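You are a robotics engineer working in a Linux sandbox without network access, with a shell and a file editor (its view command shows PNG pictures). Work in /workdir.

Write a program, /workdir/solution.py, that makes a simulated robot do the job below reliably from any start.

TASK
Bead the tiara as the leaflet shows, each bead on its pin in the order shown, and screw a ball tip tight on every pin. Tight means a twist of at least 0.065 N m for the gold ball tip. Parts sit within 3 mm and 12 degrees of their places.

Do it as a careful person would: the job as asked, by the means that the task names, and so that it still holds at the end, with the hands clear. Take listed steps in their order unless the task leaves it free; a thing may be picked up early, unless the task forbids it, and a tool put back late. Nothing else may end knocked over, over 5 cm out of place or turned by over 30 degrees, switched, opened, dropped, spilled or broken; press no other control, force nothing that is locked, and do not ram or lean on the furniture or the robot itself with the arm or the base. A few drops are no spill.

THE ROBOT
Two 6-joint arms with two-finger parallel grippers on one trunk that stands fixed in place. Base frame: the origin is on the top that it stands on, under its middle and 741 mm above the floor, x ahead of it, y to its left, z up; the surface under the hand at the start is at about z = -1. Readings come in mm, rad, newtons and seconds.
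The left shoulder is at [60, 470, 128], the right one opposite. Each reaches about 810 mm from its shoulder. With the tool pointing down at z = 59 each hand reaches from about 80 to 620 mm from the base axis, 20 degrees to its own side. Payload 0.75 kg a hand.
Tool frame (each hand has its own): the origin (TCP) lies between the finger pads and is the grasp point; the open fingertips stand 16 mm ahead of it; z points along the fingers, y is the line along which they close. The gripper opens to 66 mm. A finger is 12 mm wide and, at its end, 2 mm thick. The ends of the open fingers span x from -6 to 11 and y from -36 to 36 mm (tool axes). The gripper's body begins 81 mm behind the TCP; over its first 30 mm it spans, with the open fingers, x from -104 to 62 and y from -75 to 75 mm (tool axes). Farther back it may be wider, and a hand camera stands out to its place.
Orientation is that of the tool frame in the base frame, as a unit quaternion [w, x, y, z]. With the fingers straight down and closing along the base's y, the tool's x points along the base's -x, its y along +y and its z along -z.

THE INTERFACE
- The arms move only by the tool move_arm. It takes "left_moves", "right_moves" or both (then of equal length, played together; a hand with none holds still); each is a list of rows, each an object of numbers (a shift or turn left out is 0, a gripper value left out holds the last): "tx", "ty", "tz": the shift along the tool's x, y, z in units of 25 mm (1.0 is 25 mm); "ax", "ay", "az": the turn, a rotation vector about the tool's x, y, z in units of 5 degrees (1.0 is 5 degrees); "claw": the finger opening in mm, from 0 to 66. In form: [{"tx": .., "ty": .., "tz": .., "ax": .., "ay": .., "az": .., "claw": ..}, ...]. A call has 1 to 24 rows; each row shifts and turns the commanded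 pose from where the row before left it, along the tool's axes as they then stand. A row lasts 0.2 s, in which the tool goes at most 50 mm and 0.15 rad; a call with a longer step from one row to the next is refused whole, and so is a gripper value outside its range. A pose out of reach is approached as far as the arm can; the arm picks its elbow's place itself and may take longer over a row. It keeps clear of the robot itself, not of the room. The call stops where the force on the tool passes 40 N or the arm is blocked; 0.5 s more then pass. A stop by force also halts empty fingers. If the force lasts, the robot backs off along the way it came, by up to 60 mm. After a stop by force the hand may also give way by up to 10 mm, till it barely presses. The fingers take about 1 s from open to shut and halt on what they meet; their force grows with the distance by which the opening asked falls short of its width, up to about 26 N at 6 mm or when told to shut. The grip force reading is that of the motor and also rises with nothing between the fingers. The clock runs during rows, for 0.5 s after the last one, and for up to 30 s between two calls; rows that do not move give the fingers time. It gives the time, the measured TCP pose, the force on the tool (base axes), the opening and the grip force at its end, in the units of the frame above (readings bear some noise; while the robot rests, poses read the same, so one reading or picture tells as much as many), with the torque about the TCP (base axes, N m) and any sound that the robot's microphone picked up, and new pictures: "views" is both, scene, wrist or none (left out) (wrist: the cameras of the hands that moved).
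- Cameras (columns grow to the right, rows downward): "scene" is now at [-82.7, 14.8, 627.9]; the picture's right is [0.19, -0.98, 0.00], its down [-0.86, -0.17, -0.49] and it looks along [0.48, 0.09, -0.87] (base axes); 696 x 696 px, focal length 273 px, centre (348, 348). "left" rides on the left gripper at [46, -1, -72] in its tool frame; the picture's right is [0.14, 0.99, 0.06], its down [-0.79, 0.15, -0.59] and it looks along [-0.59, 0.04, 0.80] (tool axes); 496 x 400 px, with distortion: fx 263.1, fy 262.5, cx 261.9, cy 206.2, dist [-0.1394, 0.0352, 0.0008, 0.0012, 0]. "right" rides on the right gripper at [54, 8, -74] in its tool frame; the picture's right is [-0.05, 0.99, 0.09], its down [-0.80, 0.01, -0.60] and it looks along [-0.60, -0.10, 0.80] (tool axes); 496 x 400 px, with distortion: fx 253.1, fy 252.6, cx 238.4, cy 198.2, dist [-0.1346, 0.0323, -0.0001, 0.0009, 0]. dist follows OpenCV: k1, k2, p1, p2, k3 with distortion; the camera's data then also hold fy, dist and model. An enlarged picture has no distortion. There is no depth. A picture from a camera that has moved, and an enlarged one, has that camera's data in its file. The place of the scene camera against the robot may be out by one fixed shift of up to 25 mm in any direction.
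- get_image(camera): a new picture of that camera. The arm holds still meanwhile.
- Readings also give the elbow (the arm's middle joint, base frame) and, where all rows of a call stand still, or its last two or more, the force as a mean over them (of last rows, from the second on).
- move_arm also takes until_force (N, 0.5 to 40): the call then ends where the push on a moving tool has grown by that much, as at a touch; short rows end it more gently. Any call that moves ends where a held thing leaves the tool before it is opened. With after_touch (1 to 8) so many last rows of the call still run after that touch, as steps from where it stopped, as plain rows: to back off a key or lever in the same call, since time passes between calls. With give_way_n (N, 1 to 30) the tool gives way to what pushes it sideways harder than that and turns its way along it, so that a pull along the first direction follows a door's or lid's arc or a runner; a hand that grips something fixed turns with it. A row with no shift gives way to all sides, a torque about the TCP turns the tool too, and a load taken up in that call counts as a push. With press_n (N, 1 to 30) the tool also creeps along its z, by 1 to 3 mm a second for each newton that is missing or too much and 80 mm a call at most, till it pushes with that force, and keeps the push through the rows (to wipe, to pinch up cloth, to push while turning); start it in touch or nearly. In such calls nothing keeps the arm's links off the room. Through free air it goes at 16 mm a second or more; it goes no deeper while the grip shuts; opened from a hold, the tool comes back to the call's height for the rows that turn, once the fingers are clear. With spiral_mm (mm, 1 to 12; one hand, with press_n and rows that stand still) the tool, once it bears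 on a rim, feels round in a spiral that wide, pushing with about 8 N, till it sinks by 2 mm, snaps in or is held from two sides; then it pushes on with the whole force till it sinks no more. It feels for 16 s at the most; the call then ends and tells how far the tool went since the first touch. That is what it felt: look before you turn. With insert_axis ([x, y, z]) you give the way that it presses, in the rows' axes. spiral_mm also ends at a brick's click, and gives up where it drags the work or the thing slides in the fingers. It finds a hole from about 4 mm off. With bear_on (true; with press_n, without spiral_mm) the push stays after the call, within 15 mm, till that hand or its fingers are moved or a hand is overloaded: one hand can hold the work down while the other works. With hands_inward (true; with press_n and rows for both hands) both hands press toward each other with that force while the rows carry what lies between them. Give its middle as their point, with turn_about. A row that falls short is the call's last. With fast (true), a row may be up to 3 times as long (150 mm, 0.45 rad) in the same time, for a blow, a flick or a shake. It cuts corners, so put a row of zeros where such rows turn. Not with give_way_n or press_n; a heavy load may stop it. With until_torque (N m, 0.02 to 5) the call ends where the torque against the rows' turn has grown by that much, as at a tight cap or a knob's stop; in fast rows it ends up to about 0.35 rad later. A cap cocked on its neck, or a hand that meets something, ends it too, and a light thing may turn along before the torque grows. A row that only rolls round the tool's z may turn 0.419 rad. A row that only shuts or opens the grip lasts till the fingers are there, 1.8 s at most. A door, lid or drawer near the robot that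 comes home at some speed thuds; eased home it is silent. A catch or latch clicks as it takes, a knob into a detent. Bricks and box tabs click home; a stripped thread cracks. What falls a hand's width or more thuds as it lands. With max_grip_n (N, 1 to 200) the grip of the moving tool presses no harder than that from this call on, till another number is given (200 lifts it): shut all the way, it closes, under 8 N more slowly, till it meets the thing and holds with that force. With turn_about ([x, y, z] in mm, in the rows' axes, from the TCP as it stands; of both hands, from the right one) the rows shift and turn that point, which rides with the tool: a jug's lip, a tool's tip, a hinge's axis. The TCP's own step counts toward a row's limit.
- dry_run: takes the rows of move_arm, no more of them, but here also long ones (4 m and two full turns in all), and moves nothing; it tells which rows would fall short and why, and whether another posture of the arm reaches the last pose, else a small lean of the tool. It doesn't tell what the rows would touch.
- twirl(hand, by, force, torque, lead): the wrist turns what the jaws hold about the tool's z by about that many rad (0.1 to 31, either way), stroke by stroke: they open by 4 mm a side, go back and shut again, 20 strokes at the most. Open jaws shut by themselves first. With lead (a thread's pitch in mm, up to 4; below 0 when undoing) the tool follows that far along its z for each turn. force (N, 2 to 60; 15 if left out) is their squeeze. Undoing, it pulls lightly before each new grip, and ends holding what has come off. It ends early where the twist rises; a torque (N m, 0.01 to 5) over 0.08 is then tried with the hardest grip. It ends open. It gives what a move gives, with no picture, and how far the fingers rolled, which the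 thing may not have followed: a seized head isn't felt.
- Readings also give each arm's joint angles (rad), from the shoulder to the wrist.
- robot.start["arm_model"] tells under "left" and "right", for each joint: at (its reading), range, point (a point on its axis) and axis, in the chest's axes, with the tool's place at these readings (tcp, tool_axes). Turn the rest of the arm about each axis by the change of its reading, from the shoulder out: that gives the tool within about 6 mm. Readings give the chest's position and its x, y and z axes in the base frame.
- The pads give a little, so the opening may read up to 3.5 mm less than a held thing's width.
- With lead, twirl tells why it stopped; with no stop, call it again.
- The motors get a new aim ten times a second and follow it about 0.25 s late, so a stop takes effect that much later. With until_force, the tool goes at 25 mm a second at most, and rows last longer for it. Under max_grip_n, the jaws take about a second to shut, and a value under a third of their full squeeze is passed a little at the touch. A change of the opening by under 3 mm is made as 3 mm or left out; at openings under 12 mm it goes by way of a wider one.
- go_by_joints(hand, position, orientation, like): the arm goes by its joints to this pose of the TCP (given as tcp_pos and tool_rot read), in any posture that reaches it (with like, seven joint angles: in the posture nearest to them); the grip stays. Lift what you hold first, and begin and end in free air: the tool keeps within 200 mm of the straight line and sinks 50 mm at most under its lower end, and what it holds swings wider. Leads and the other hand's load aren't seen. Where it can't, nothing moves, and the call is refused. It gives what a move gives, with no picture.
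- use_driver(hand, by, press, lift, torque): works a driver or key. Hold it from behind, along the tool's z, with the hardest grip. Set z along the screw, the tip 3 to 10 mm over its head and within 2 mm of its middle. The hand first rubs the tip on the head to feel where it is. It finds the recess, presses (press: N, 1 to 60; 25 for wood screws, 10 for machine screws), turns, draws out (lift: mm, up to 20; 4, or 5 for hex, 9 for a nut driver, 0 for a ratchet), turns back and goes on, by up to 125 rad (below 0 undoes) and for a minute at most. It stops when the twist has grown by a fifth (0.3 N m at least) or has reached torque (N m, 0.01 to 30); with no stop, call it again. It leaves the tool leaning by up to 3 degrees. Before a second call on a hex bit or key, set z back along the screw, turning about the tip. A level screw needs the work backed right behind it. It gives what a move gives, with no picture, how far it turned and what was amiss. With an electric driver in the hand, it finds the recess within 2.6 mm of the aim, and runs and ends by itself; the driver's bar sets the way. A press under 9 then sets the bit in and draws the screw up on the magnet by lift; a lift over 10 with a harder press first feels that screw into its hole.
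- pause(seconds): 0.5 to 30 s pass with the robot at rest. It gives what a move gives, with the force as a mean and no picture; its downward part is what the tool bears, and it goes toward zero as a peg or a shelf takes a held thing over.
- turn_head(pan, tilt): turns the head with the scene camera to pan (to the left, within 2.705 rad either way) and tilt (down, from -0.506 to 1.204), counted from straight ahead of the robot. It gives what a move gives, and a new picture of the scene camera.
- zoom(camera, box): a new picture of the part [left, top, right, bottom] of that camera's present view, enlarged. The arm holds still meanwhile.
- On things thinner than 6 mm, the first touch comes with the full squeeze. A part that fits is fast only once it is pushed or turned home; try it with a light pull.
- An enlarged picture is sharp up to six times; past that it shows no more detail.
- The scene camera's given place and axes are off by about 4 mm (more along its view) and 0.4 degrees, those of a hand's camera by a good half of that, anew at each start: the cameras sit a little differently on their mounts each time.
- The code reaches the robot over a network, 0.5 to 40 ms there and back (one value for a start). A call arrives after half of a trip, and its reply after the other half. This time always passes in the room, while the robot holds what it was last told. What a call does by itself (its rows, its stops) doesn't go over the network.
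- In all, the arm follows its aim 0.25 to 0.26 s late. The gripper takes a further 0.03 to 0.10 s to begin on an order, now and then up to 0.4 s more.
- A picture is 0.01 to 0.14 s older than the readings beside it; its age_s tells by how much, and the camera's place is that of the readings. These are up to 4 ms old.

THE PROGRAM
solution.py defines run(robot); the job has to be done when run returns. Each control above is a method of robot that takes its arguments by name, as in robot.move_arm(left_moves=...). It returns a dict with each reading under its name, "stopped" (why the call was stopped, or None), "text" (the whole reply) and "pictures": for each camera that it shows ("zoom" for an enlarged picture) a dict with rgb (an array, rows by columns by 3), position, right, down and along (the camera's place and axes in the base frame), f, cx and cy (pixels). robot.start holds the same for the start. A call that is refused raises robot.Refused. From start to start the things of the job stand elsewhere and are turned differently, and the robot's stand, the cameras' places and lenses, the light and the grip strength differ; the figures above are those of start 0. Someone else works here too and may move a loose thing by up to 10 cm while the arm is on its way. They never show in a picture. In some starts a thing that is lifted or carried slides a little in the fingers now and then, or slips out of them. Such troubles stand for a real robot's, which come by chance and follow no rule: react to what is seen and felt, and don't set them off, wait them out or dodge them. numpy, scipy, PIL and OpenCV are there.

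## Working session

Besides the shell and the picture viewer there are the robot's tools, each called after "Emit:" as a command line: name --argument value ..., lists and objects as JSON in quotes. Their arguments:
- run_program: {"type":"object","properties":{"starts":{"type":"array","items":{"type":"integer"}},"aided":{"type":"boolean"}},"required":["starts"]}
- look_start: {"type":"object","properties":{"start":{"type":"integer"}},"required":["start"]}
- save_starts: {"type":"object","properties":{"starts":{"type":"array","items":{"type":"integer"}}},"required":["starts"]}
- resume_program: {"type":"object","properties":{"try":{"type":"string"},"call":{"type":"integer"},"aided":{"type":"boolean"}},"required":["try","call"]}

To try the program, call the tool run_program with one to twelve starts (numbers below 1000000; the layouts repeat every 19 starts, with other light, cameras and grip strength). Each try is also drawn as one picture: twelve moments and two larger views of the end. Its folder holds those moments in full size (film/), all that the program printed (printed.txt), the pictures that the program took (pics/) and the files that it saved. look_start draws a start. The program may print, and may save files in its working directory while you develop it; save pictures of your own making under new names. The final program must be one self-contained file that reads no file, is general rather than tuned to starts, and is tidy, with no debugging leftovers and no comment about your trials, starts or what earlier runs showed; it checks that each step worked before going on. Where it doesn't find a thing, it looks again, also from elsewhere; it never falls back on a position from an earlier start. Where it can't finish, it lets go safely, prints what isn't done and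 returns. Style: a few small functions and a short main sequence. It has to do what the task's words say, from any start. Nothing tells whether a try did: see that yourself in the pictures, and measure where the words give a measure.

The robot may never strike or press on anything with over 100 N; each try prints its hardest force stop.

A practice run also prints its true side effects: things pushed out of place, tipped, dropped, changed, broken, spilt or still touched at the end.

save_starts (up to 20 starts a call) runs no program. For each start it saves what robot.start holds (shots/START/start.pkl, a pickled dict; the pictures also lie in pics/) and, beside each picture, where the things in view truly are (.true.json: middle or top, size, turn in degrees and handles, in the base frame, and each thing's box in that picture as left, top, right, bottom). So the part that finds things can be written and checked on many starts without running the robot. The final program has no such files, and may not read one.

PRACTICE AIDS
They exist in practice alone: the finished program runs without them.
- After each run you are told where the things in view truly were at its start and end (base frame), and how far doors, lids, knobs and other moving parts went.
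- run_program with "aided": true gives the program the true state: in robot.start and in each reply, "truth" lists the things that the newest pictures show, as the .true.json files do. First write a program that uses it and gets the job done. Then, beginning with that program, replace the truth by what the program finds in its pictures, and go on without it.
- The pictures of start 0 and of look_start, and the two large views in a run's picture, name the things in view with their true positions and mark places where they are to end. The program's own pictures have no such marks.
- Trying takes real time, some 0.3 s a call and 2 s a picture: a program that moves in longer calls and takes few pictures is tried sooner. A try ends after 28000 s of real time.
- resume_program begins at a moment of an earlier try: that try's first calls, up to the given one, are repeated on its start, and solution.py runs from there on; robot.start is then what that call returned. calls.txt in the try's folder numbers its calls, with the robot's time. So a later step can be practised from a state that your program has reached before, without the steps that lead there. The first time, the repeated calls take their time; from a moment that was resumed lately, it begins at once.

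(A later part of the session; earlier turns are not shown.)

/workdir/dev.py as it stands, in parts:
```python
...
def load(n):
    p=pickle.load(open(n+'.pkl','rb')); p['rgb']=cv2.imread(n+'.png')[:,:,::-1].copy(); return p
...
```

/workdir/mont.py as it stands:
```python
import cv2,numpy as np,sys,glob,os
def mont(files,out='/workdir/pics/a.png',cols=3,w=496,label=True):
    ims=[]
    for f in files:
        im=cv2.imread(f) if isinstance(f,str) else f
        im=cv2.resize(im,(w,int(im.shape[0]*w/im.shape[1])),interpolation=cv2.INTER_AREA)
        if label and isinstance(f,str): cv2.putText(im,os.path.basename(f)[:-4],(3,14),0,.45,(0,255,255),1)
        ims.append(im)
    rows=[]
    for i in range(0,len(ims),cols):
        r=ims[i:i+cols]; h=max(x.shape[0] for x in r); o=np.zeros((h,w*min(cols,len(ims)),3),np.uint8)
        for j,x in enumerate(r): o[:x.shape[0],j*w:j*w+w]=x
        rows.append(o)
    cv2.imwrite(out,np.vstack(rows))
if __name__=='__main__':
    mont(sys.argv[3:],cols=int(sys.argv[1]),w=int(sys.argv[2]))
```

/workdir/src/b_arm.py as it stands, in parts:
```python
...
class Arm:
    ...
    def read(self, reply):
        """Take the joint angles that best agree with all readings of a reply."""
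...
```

Emit:
run_program --starts '[31,32,33,34,35,36,37]' --aided true

```text
start 31: the program ran to its end; ended at 10 s after 11 calls; force stops 0; side effects: none; picture: runs/015_start31/film.png
truly, at the start (base frame, mm): large purple bead middle [219.0, -119.0, 12.0], turned 79.0 degrees; white bead middle [348.0, -97.0, 9.0], turned 161.0 degrees; red bead middle [363.0, -11.0, 10.0], turned -112.0 degrees; long blue bead middle [195.0, -141.0, 9.0], turned -115.0 degrees; red bead middle [270.0, 293.0, 10.0], turned -169.0 degrees; white bead middle [201.0, 106.0, 9.0], turned 138.0 degrees; red bead middle [386.0, 205.0, 10.0], turned -98.0 degrees; white bead middle [177.0, 4.0, 9.0], turned 108.0 degrees; long blue bead middle [34.0, -120.0, -1.0], turned -156.0 degrees; long blue bead middle [363.0, 277.0, 9.0], turned 7.0 degrees; gold ball tip middle [363.0, 143.0, 10.0], turned 52.0 degrees; gold ball tip middle [129.0, -74.0, -1.0], turned -114.0 degrees; gold ball tip middle [122.0, 209.0, 0.0], turned 99.0 degrees; gold ball tip middle [138.0, 40.0, 0.0], turned -20.0 degrees; gold ball tip middle [395.0, 168.0, 0.0], turned -38.0 degrees; tiara band middle [285.0, 45.0, 46.0], turned -89.0 degrees
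truly, at the end (base frame, mm): large purple bead middle [219.0, -119.0, 12.0], turned 79.0 degrees; white bead middle [348.0, -97.0, 9.0], turned 161.0 degrees; red bead middle [363.0, -11.0, 10.0], turned -112.0 degrees; long blue bead middle [195.0, -141.0, 9.0], turned -115.0 degrees; red bead middle [270.0, 293.0, 10.0], turned -169.0 degrees; white bead middle [201.0, 106.0, 9.0], turned 138.0 degrees; red bead middle [386.0, 205.0, 10.0], turned -98.0 degrees; white bead middle [177.0, 4.0, 9.0], turned 108.0 degrees; long blue bead middle [34.0, -120.0, -1.0], turned -156.0 degrees; long blue bead middle [363.0, 277.0, 9.0], turned 7.0 degrees; gold ball tip middle [363.0, 143.0, 10.0], turned 52.0 degrees; gold ball tip middle [129.0, -74.0, -1.0], turned -114.0 degrees; gold ball tip middle [122.0, 209.0, 0.0], turned 99.0 degrees; gold ball tip middle [138.0, 40.0, 0.0], turned -20.0 degrees; gold ball tip middle [395.0, 168.0, 0.0], turned -38.0 degrees; green bead middle [203.0, 264.0, 10.0], turned -89.0 degrees

start 32: the program ran to its end; ended at 8 s after 11 calls; force stops 0; side effects: none; picture: runs/015_start32/film.png
truly, at the start (base frame, mm): large purple bead middle [159.0, 233.0, 12.0], turned 23.0 degrees; white bead middle [67.0, 196.0, 9.0], turned 158.0 degrees; red bead middle [124.0, 181.0, 11.0], turned -102.0 degrees; long blue bead middle [129.0, 29.0, 10.0], turned 52.0 degrees; red bead middle [96.0, 61.0, 11.0], turned -36.0 degrees; white bead middle [269.0, -179.0, 9.0], turned -100.0 degrees; red bead middle [239.0, -123.0, 11.0], turned 21.0 degrees; white bead middle [247.0, 204.0, 9.0], turned 177.0 degrees; long blue bead middle [47.0, 240.0, -1.0], turned -134.0 degrees; long blue bead middle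 [219.0, 403.0, -2.0], turned 46.0 degrees; gold ball tip middle [336.0, 366.0, -1.0], turned -90.0 degrees; gold ball tip middle [45.0, 289.0, -1.0], turned -103.0 degrees; gold ball tip middle [116.0, -167.0, 10.0], turned 138.0 degrees; gold ball tip middle [153.0, 381.0, -1.0], turned -31.0 degrees; green bead middle [103.0, 321.0, 11.0], turned -87.0 degrees; tiara leaflet middle [432.0, 77.0, 124.0], turned -88.0 degrees
truly, at the end (base frame, mm): large purple bead middle [159.0, 233.0, 12.0], turned 23.0 degrees; white bead middle [67.0, 196.0, 9.0], turned 158.0 degrees; red bead middle [124.0, 181.0, 11.0], turned -102.0 degrees; long blue bead middle [129.0, 29.0, 10.0], turned 52.0 degrees; red bead middle [96.0, 61.0, 11.0], turned -36.0 degrees; white bead middle [269.0, -179.0, 9.0], turned -100.0 degrees; red bead middle [239.0, -123.0, 11.0], turned 21.0 degrees; white bead middle [247.0, 204.0, 9.0], turned 177.0 degrees; long blue bead middle [47.0, 240.0, -1.0], turned -134.0 degrees; long blue bead middle [219.0, 403.0, -2.0], turned 46.0 degrees; gold ball tip middle [336.0, 366.0, -1.0], turned -90.0 degrees; gold ball tip middle [307.0, -67.0, 10.0], turned 147.0 degrees; gold ball tip middle [45.0, 289.0, -1.0], turned -103.0 degrees; gold ball tip middle [116.0, -167.0, 10.0], turned 138.0 degrees; gold ball tip middle [153.0, 381.0, -1.0], turned -31.0 degrees; green bead middle [103.0, 321.0, 11.0], turned -87.0 degrees

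start 33: the program ran to its end; ended at 10 s after 11 calls; force stops 0; side effects: none; picture: runs/015_start33/film.png
truly, at the start (base frame, mm): large purple bead middle [207.0, -60.0, 12.0], turned -32.0 degrees; white bead middle [146.0, 61.0, -3.0], turned 140.0 degrees; red bead middle [151.0, -217.0, -1.0], turned 160.0 degrees; long blue bead middle [304.0, 46.0, 9.0], turned -90.0 degrees; red bead middle [309.0, -185.0, 10.0], turned 8.0 degrees; white bead middle [148.0, -170.0, -3.0], turned -5.0 degrees; red bead middle [258.0, -252.0, 10.0], turned -79.0 degrees; white bead middle [233.0, -357.0, 9.0], turned -96.0 degrees; long blue bead middle [259.0, 18.0, 9.0], turned -117.0 degrees; long blue bead middle [166.0, -49.0, 9.0], turned 121.0 degrees; gold ball tip middle [262.0, -208.0, 10.0], turned -180.0 degrees; gold ball tip middle [127.0, -255.0, -2.0], turned 158.0 degrees; gold ball tip middle [426.0, 168.0, -3.0], turned 86.0 degrees; gold ball tip middle [399.0, 82.0, 10.0], turned 112.0 degrees; gold ball tip middle [186.0, 200.0, 10.0], turned -5.0 degrees; tiara band middle [299.0, -67.0, 50.0], turned -89.0 degrees
truly, at the end (base frame, mm): large purple bead middle [207.0, -60.0, 12.0], turned -32.0 degrees; white bead middle [146.0, 61.0, -3.0], turned 140.0 degrees; red bead middle [151.0, -217.0, -1.0], turned 160.0 degrees; long blue bead middle [304.0, 46.0, 9.0], turned -90.0 degrees; red bead middle [309.0, -185.0, 10.0], turned 8.0 degrees; white bead middle [148.0, -170.0, -3.0], turned -5.0 degrees; red bead middle [258.0, -252.0, 10.0], turned -79.0 degrees; white bead middle [233.0, -357.0, 9.0], turned -96.0 degrees; long blue bead middle [259.0, 18.0, 9.0], turned -117.0 degrees; long blue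 bead middle [166.0, -49.0, 9.0], turned 121.0 degrees; gold ball tip middle [262.0, -208.0, 10.0], turned -180.0 degrees; gold ball tip middle [127.0, -255.0, -2.0], turned 158.0 degrees; gold ball tip middle [426.0, 168.0, -3.0], turned 86.0 degrees; gold ball tip middle [399.0, 82.0, 10.0], turned 112.0 degrees; gold ball tip middle [186.0, 200.0, 10.0], turned -5.0 degrees; yellow bead middle [280.0, -316.0, 9.0], turned -89.0 degrees

start 34: the program ran to its end; ended at 11 s after 11 calls; force stops 0; side effects: none; picture: runs/015_start34/film.png
truly, at the start (base frame, mm): large purple bead middle [300.0, 117.0, 12.0], turned -117.0 degrees; white bead middle [379.0, -61.0, 9.0], turned -101.0 degrees; red bead middle [221.0, -8.0, 11.0], turned -170.0 degrees; long blue bead middle [152.0, 102.0, -2.0], turned -140.0 degrees; red bead middle [179.0, -196.0, -1.0], turned 73.0 degrees; white bead middle [173.0, -118.0, -2.0], turned 65.0 degrees; red bead middle [198.0, 176.0, 11.0], turned 128.0 degrees; white bead middle [413.0, 143.0, 9.0], turned 153.0 degrees; long blue bead middle [146.0, 132.0, -2.0], turned 16.0 degrees; long blue bead middle [231.0, 89.0, 10.0], turned 13.0 degrees; gold ball tip middle [398.0, -130.0, 10.0], turned 7.0 degrees; gold ball tip middle [180.0, -51.0, -1.0], turned 32.0 degrees; gold ball tip middle [420.0, 97.0, 10.0], turned 176.0 degrees; gold ball tip middle [291.0, -261.0, 10.0], turned -122.0 degrees; gold ball tip middle [402.0, -174.0, 10.0], turned 87.0 degrees; tiara band middle [320.0, 20.0, 50.0], turned -86.0 degrees
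truly, at the end (base frame, mm): large purple bead middle [300.0, 117.0, 12.0], turned -117.0 degrees; white bead middle [379.0, -61.0, 9.0], turned -101.0 degrees; red bead middle [221.0, -8.0, 11.0], turned -170.0 degrees; long blue bead middle [152.0, 102.0, -2.0], turned -140.0 degrees; red bead middle [179.0, -196.0, -1.0], turned 73.0 degrees; white bead middle [173.0, -118.0, -2.0], turned 65.0 degrees; red bead middle [198.0, 176.0, 11.0], turned 128.0 degrees; white bead middle [413.0, 143.0, 9.0], turned 153.0 degrees; long blue bead middle [146.0, 132.0, -2.0], turned 16.0 degrees; long blue bead middle [231.0, 89.0, 10.0], turned 13.0 degrees; gold ball tip middle [398.0, -130.0, 10.0], turned 7.0 degrees; gold ball tip middle [180.0, -51.0, -1.0], turned 32.0 degrees; gold ball tip middle [420.0, 97.0, 10.0], turned 176.0 degrees; gold ball tip middle [291.0, -261.0, 10.0], turned -122.0 degrees; gold ball tip middle [402.0, -174.0, 10.0], turned 87.0 degrees; green bead middle [219.0, 255.0, 11.0], turned -86.0 degrees

start 35: the program ran to its end; ended at 10 s after 11 calls; force stops 0; side effects: none; picture: runs/015_start35/film.png
truly, at the start (base frame, mm): large purple bead middle [144.0, 102.0, 7.0], turned -9.0 degrees; white bead middle [375.0, -273.0, 15.0], turned 119.0 degrees; red bead middle [383.0, 121.0, 16.0], turned -57.0 degrees; long blue bead middle [400.0, 215.0, 15.0], turned -175.0 degrees; red bead middle [205.0, -283.0, 16.0], turned -116.0 degrees; white bead middle [412.0, 165.0, 15.0], turned 161.0 degrees; red bead middle [152.0, -157.0, 6.0], turned 51.0 degrees; white bead middle [389.0, -183.0, 15.0], turned 85.0 degrees; long blue bead middle [404.0, -93.0, 15.0], turned -177.0 degrees; long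 blue bead middle [206.0, -116.0, 15.0], turned 106.0 degrees; gold ball tip middle [222.0, -7.0, 16.0], turned -57.0 degrees; gold ball tip middle [208.0, 16.0, 16.0], turned 46.0 degrees; gold ball tip middle [270.0, 207.0, 16.0], turned -50.0 degrees; gold ball tip middle [316.0, -252.0, 16.0], turned 104.0 degrees; gold ball tip middle [195.0, -193.0, 16.0], turned -75.0 degrees; tiara band middle [305.0, -33.0, 53.0], turned -90.0 degrees
truly, at the end (base frame, mm): large purple bead middle [144.0, 102.0, 7.0], turned -9.0 degrees; white bead middle [375.0, -273.0, 15.0], turned 119.0 degrees; red bead middle [383.0, 121.0, 16.0], turned -57.0 degrees; long blue bead middle [400.0, 215.0, 15.0], turned -175.0 degrees; red bead middle [205.0, -283.0, 16.0], turned -116.0 degrees; white bead middle [412.0, 165.0, 15.0], turned 161.0 degrees; red bead middle [152.0, -157.0, 6.0], turned 51.0 degrees; white bead middle [389.0, -183.0, 15.0], turned 85.0 degrees; long blue bead middle [404.0, -93.0, 15.0], turned -177.0 degrees; long blue bead middle [206.0, -116.0, 15.0], turned 106.0 degrees; gold ball tip middle [222.0, -7.0, 16.0], turned -57.0 degrees; gold ball tip middle [208.0, 16.0, 16.0], turned 46.0 degrees; gold ball tip middle [270.0, 207.0, 16.0], turned -50.0 degrees; gold ball tip middle [316.0, -252.0, 16.0], turned 104.0 degrees; gold ball tip middle [195.0, -193.0, 16.0], turned -75.0 degrees; yellow bead middle [283.0, -260.0, 15.0], turned -90.0 degrees

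start 36: the program ran to its end; ended at 11 s after 11 calls; force stops 0; side effects: none; picture: runs/015_start36/film.png
truly, at the start (base frame, mm): large purple bead middle [237.0, -307.0, 18.0], turned 19.0 degrees; white bead middle [212.0, 197.0, 14.0], turned -161.0 degrees; red bead middle [285.0, 76.0, 16.0], turned 153.0 degrees; long blue bead middle [404.0, -101.0, 15.0], turned -168.0 degrees; red bead middle [395.0, 240.0, 16.0], turned -55.0 degrees; white bead middle [197.0, -88.0, 14.0], turned 36.0 degrees; red bead middle [378.0, 81.0, 16.0], turned 176.0 degrees; white bead middle [451.0, 209.0, 14.0], turned -172.0 degrees; long blue bead middle [240.0, -38.0, 15.0], turned -141.0 degrees; long blue bead middle [368.0, 196.0, 15.0], turned 122.0 degrees; gold ball tip middle [188.0, 50.0, 16.0], turned -121.0 degrees; gold ball tip middle [352.0, 126.0, 16.0], turned 23.0 degrees; gold ball tip middle [314.0, 245.0, 16.0], turned 93.0 degrees; gold ball tip middle [245.0, -114.0, 16.0], turned -5.0 degrees; gold ball tip middle [283.0, 266.0, 16.0], turned 81.0 degrees; tiara band middle [318.0, -33.0, 57.0], turned -95.0 degrees
truly, at the end (base frame, mm): large purple bead middle [237.0, -307.0, 18.0], turned 19.0 degrees; white bead middle [212.0, 197.0, 14.0], turned -161.0 degrees; red bead middle [285.0, 76.0, 16.0], turned 153.0 degrees; long blue bead middle [404.0, -101.0, 15.0], turned -168.0 degrees; red bead middle [395.0, 240.0, 16.0], turned -55.0 degrees; white bead middle [197.0, -88.0, 14.0], turned 36.0 degrees; red bead middle [378.0, 81.0, 16.0], turned 176.0 degrees; white bead middle [451.0, 209.0, 14.0], turned -172.0 degrees; long blue bead middle [240.0, -38.0, 15.0], turned -141.0 degrees; long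 blue bead middle [368.0, 196.0, 15.0], turned 122.0 degrees; gold ball tip middle [188.0, 50.0, 16.0], turned -121.0 degrees; gold ball tip middle [352.0, 126.0, 16.0], turned 23.0 degrees; gold ball tip middle [314.0, 245.0, 16.0], turned 93.0 degrees; gold ball tip middle [245.0, -114.0, 16.0], turned -5.0 degrees; gold ball tip middle [283.0, 266.0, 16.0], turned 81.0 degrees; yellow bead middle [272.0, -284.0, 14.0], turned -95.0 degrees

start 37: the program ran to its end; ended at 10 s after 11 calls; force stops 0; side effects: none; picture: runs/015_start37/film.png
truly, at the start (base frame, mm): large purple bead middle [313.0, -108.0, 12.0], turned -162.0 degrees; white bead middle [319.0, 8.0, 9.0], turned 166.0 degrees; red bead middle [60.0, -157.0, 0.0], turned -146.0 degrees; long blue bead middle [245.0, 276.0, 9.0], turned -131.0 degrees; red bead middle [106.0, 225.0, 10.0], turned 41.0 degrees; white bead middle [313.0, -24.0, 9.0], turned 17.0 degrees; red bead middle [183.0, 198.0, 10.0], turned -149.0 degrees; white bead middle [76.0, 129.0, -2.0], turned -45.0 degrees; long blue bead middle [148.0, 244.0, 9.0], turned -47.0 degrees; long blue bead middle [172.0, 376.0, -1.0], turned -180.0 degrees; gold ball tip middle [58.0, 88.0, -1.0], turned 88.0 degrees; gold ball tip middle [84.0, -85.0, 0.0], turned 129.0 degrees; gold ball tip middle [247.0, -92.0, 10.0], turned -123.0 degrees; gold ball tip middle [228.0, -49.0, 10.0], turned 29.0 degrees; gold ball tip middle [220.0, -206.0, 10.0], turned -172.0 degrees; tiara band middle [221.0, 54.0, 47.0], turned -89.0 degrees
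truly, at the end (base frame, mm): large purple bead middle [313.0, -108.0, 12.0], turned -162.0 degrees; white bead middle [319.0, 8.0, 9.0], turned 166.0 degrees; red bead middle [60.0, -157.0, 0.0], turned -146.0 degrees; long blue bead middle [245.0, 276.0, 9.0], turned -131.0 degrees; red bead middle [106.0, 225.0, 10.0], turned 41.0 degrees; white bead middle [313.0, -24.0, 9.0], turned 17.0 degrees; red bead middle [183.0, 198.0, 10.0], turned -149.0 degrees; white bead middle [76.0, 129.0, -2.0], turned -45.0 degrees; long blue bead middle [148.0, 244.0, 9.0], turned -47.0 degrees; long blue bead middle [172.0, 376.0, -1.0], turned -180.0 degrees; gold ball tip middle [58.0, 88.0, -1.0], turned 88.0 degrees; gold ball tip middle [84.0, -85.0, 0.0], turned 129.0 degrees; gold ball tip middle [247.0, -92.0, 10.0], turned -123.0 degrees; gold ball tip middle [228.0, -49.0, 10.0], turned 29.0 degrees; gold ball tip middle [220.0, -206.0, 10.0], turned -172.0 degrees; green bead middle [137.0, 277.0, 10.0], turned -89.0 degrees
```

```bash
cd /workdir && python3 - <<'EOF'
import glob,cv2,pickle,numpy as np
from mont import mont
D=sorted(glob.glob('runs/01[345]_start*'),key=lambda d:int(d.split('start')[1]))
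mont([cv2.imread(d+'/wide.png')[110:450,60:636] for d in D],cols=4,w=480)
for d in D:
    T=pickle.load(open(d+'/T.pkl','rb')); g=lambda n:([t for t in T if n in t['name']]+[None])[0]
    b,l,t=g('board'),g('leaflet'),g('band')
    print(d[-2:],len(T),'band',t and (t['centre'],t['size']),'board',b and (b['centre'],b['yaw']),'leaf',l and (l['centre'],l['size'],l['yaw'],l['tilt']),[x['name'] for x in T if not any(k in x['name'] for k in('bead','tip','tiara'))])
EOF
```

```text
19 16 band None board None leaf None []
20 18 band ([300.0, 101.0, 45.0], [134.0, 108.0, 88.0]) board None leaf None []
21 16 band None board None leaf None []
22 16 band None board None leaf None []
23 16 band None board None leaf None []
24 16 band None board None leaf None []
25 16 band None board None leaf None []
26 16 band None board None leaf None []
27 16 band None board None leaf None []
28 16 band None board None leaf None []
29 16 band None board None leaf None []
30 16 band None board None leaf None []
31 16 band None board None leaf None []
32 18 band None board None leaf ([432.0, 77.0, 124.0], [420.0, 193.0, 265.0], -88.0, 0) []
33 16 band None board None leaf None []
34 16 band None board None leaf None []
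35 16 band None board None leaf None []
36 16 band None board None leaf None []
37 16 band None board None leaf None []
```

View /workdir/pics/a.png

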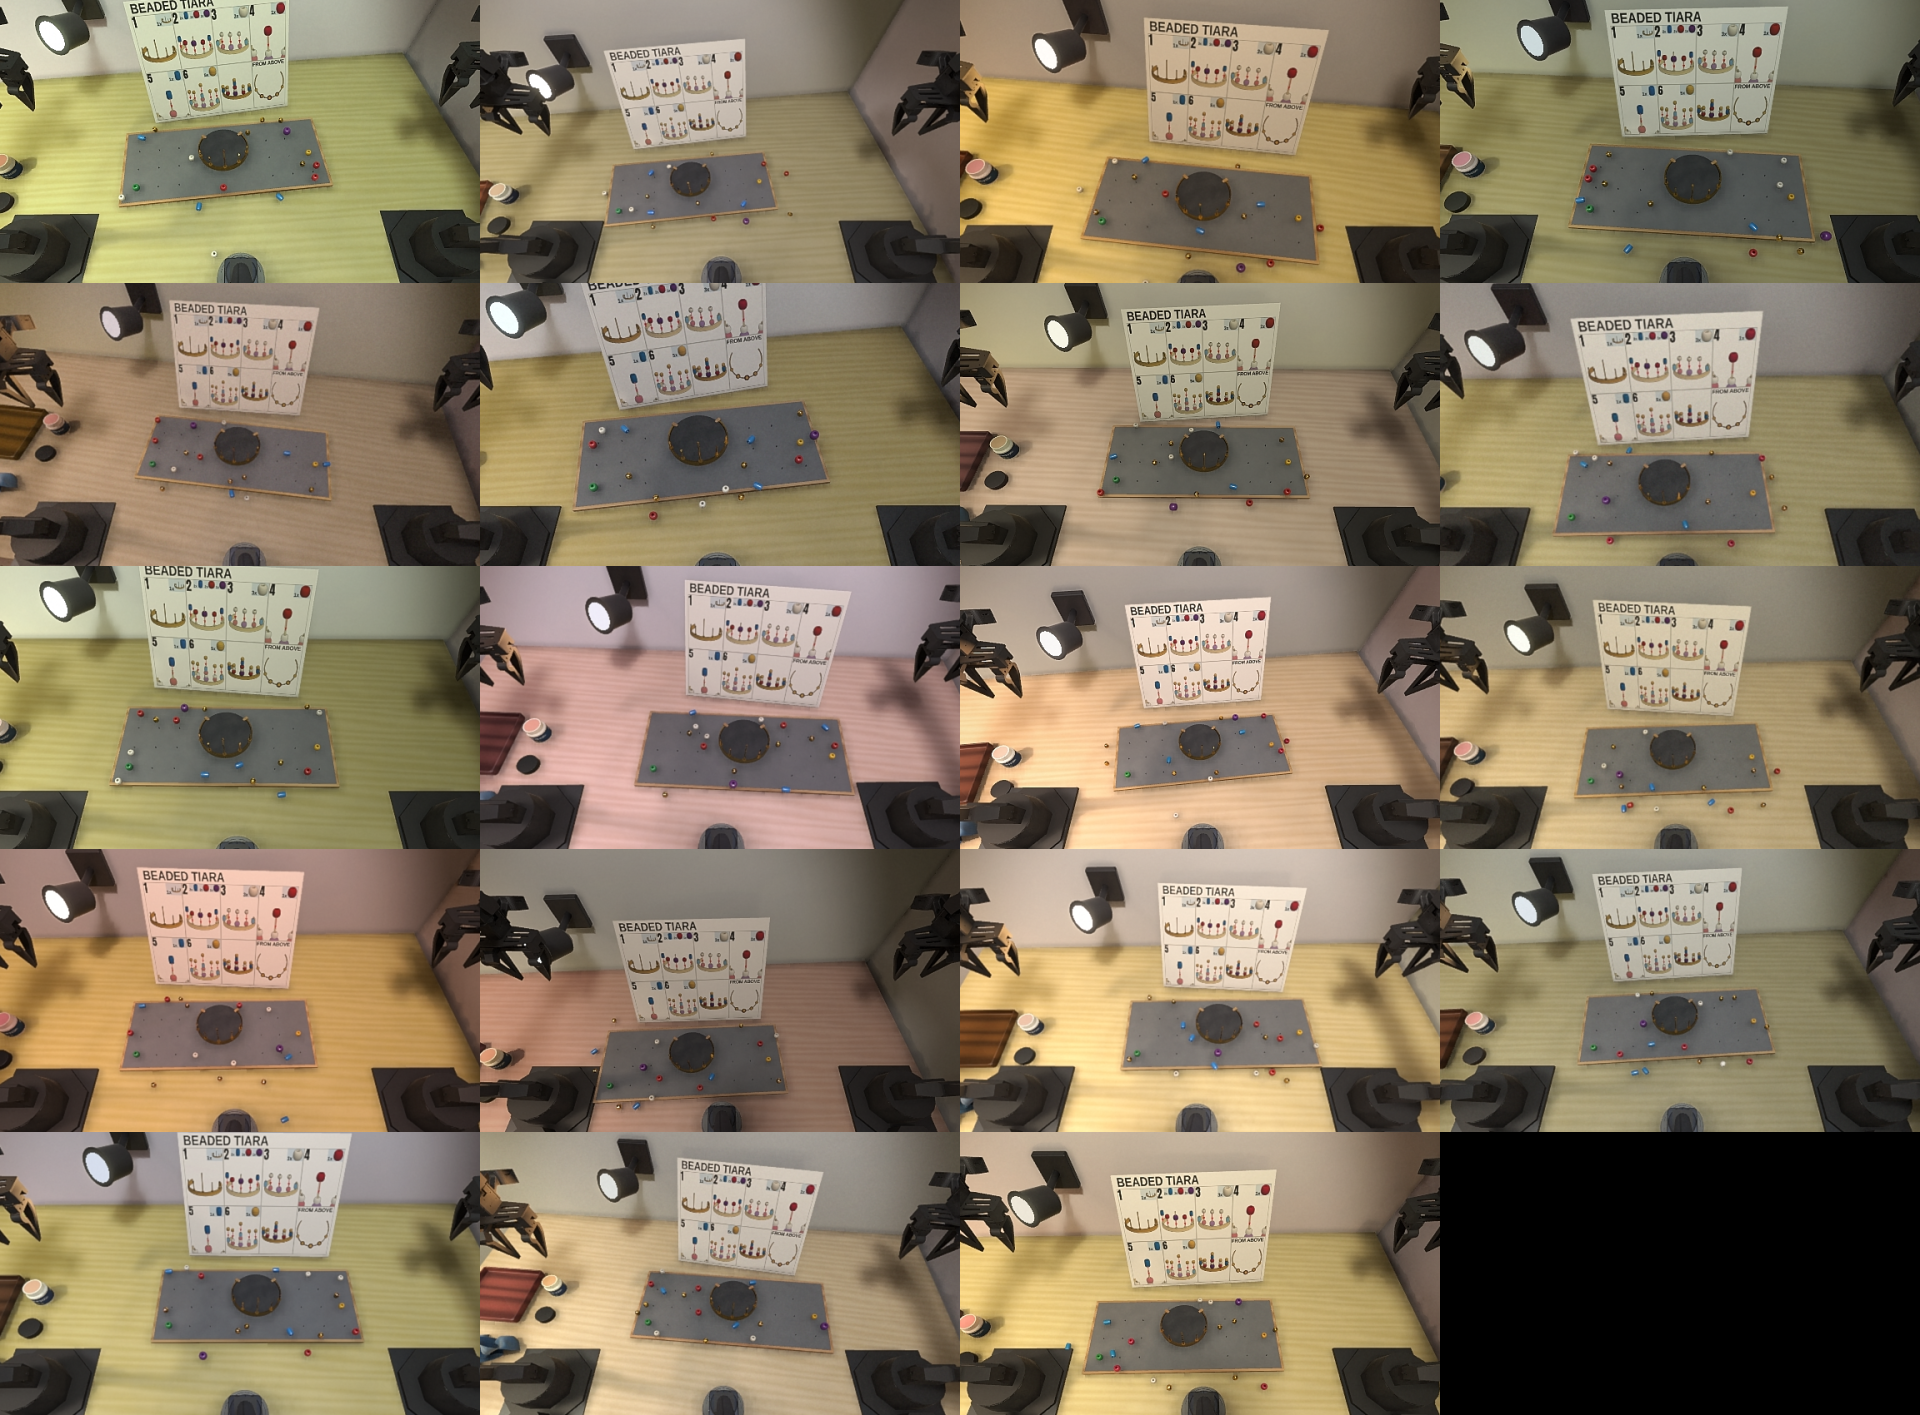

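```bash
cd /workdir && cat > data.py <<'EOF'
from dev import *
import re
DIRS={int(d.split('start')[1])-19:d for d in glob.glob('/workdir/runs/01[345]_start*')}
def truth(n):
    T=pickle.load(open(DIRS[n]+'/T.pkl','rb'))+pickle.load(open(f'/workdir/shots/{n}/start.pkl','rb')).get('truth',[])
    for f in glob.glob(f'/workdir/shots/{n}/pics/*.true.json'):
        import json; j=json.load(open(f)); T+=j if isinstance(j,list) else j.get('things',[])
    out=[]
    for t in T:
        if not any(o['name']==t['name'] and np.linalg.norm(np.subtract(o['centre'],t['centre']))<4 for o in out): out.append(t)
    return out
EOF
python3 - <<'EOF'
exec(open('/workdir/data.py').read())
for n in range(19):
    T=truth(n); g=lambda n:([t for t in T if n in t['name']]+[None])[0]; b,l,t=g('board'),g('leaflet'),g('band')
    print(n,len(T),t and (t['centre'],t['size'][0],t['yaw']),b and b['centre'],l and (l['centre'],l['size'],l['yaw']))
mont([DIRS[13]+'/tile2.png',DIRS[14]+'/tile4.png',DIRS[12]+'/tile1.png',DIRS[4]+'/tile5.png',DIRS[10]+'/tile1.png',DIRS[0]+'/mid.png'],cols=3,w=600)
EOF
```

```text
0 17 ([342.0, 43.0, 56.0], 142.0, -84.0) None None
1 19 ([300.0, 101.0, 45.0], 134.0, -84.0) [292.0, 100.0, 2.0] None
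2 17 ([230.0, -10.0, 57.0], 141.0, -96.0) None None
3 17 ([247.0, -22.0, 59.0], 147.0, -93.0) None None
4 17 ([343.0, 25.0, 51.0], 144.0, -97.0) None None
5 17 None None None
6 17 ([325.0, -11.0, 52.0], 145.0, -90.0) None None
7 17 None None ([465.0, 18.0, 123.0], [420.0, 193.0, 265.0], -86.0)
8 17 ([305.0, 33.0, 54.0], 139.0, -90.0) None None
9 17 ([278.0, -67.0, 52.0], 144.0, -93.0) None None
10 20 ([304.0, 4.0, 44.0], 133.0, -84.0) [296.0, 4.0, 2.0] ([581.0, 1.0, 123.0], [420.0, 193.0, 265.0], -85.0)
11 19 ([266.0, 9.0, 52.0], 137.0, -88.0) [258.0, 9.0, 8.0] ([526.0, 15.0, 129.0], [420.0, 193.0, 265.0], -94.0)
12 17 ([285.0, 45.0, 46.0], 131.0, -89.0) None None
13 18 None None ([432.0, 77.0, 124.0], [420.0, 193.0, 265.0], -88.0)
14 17 ([299.0, -67.0, 50.0], 148.0, -89.0) None None
15 19 ([320.0, 20.0, 50.0], 144.0, -86.0) [311.0, 19.0, 4.0] None
16 17 ([305.0, -33.0, 53.0], 135.0, -90.0) None None
17 17 ([318.0, -32.0, 57.0], 151.0, -95.0) None None
18 17 None None None
```

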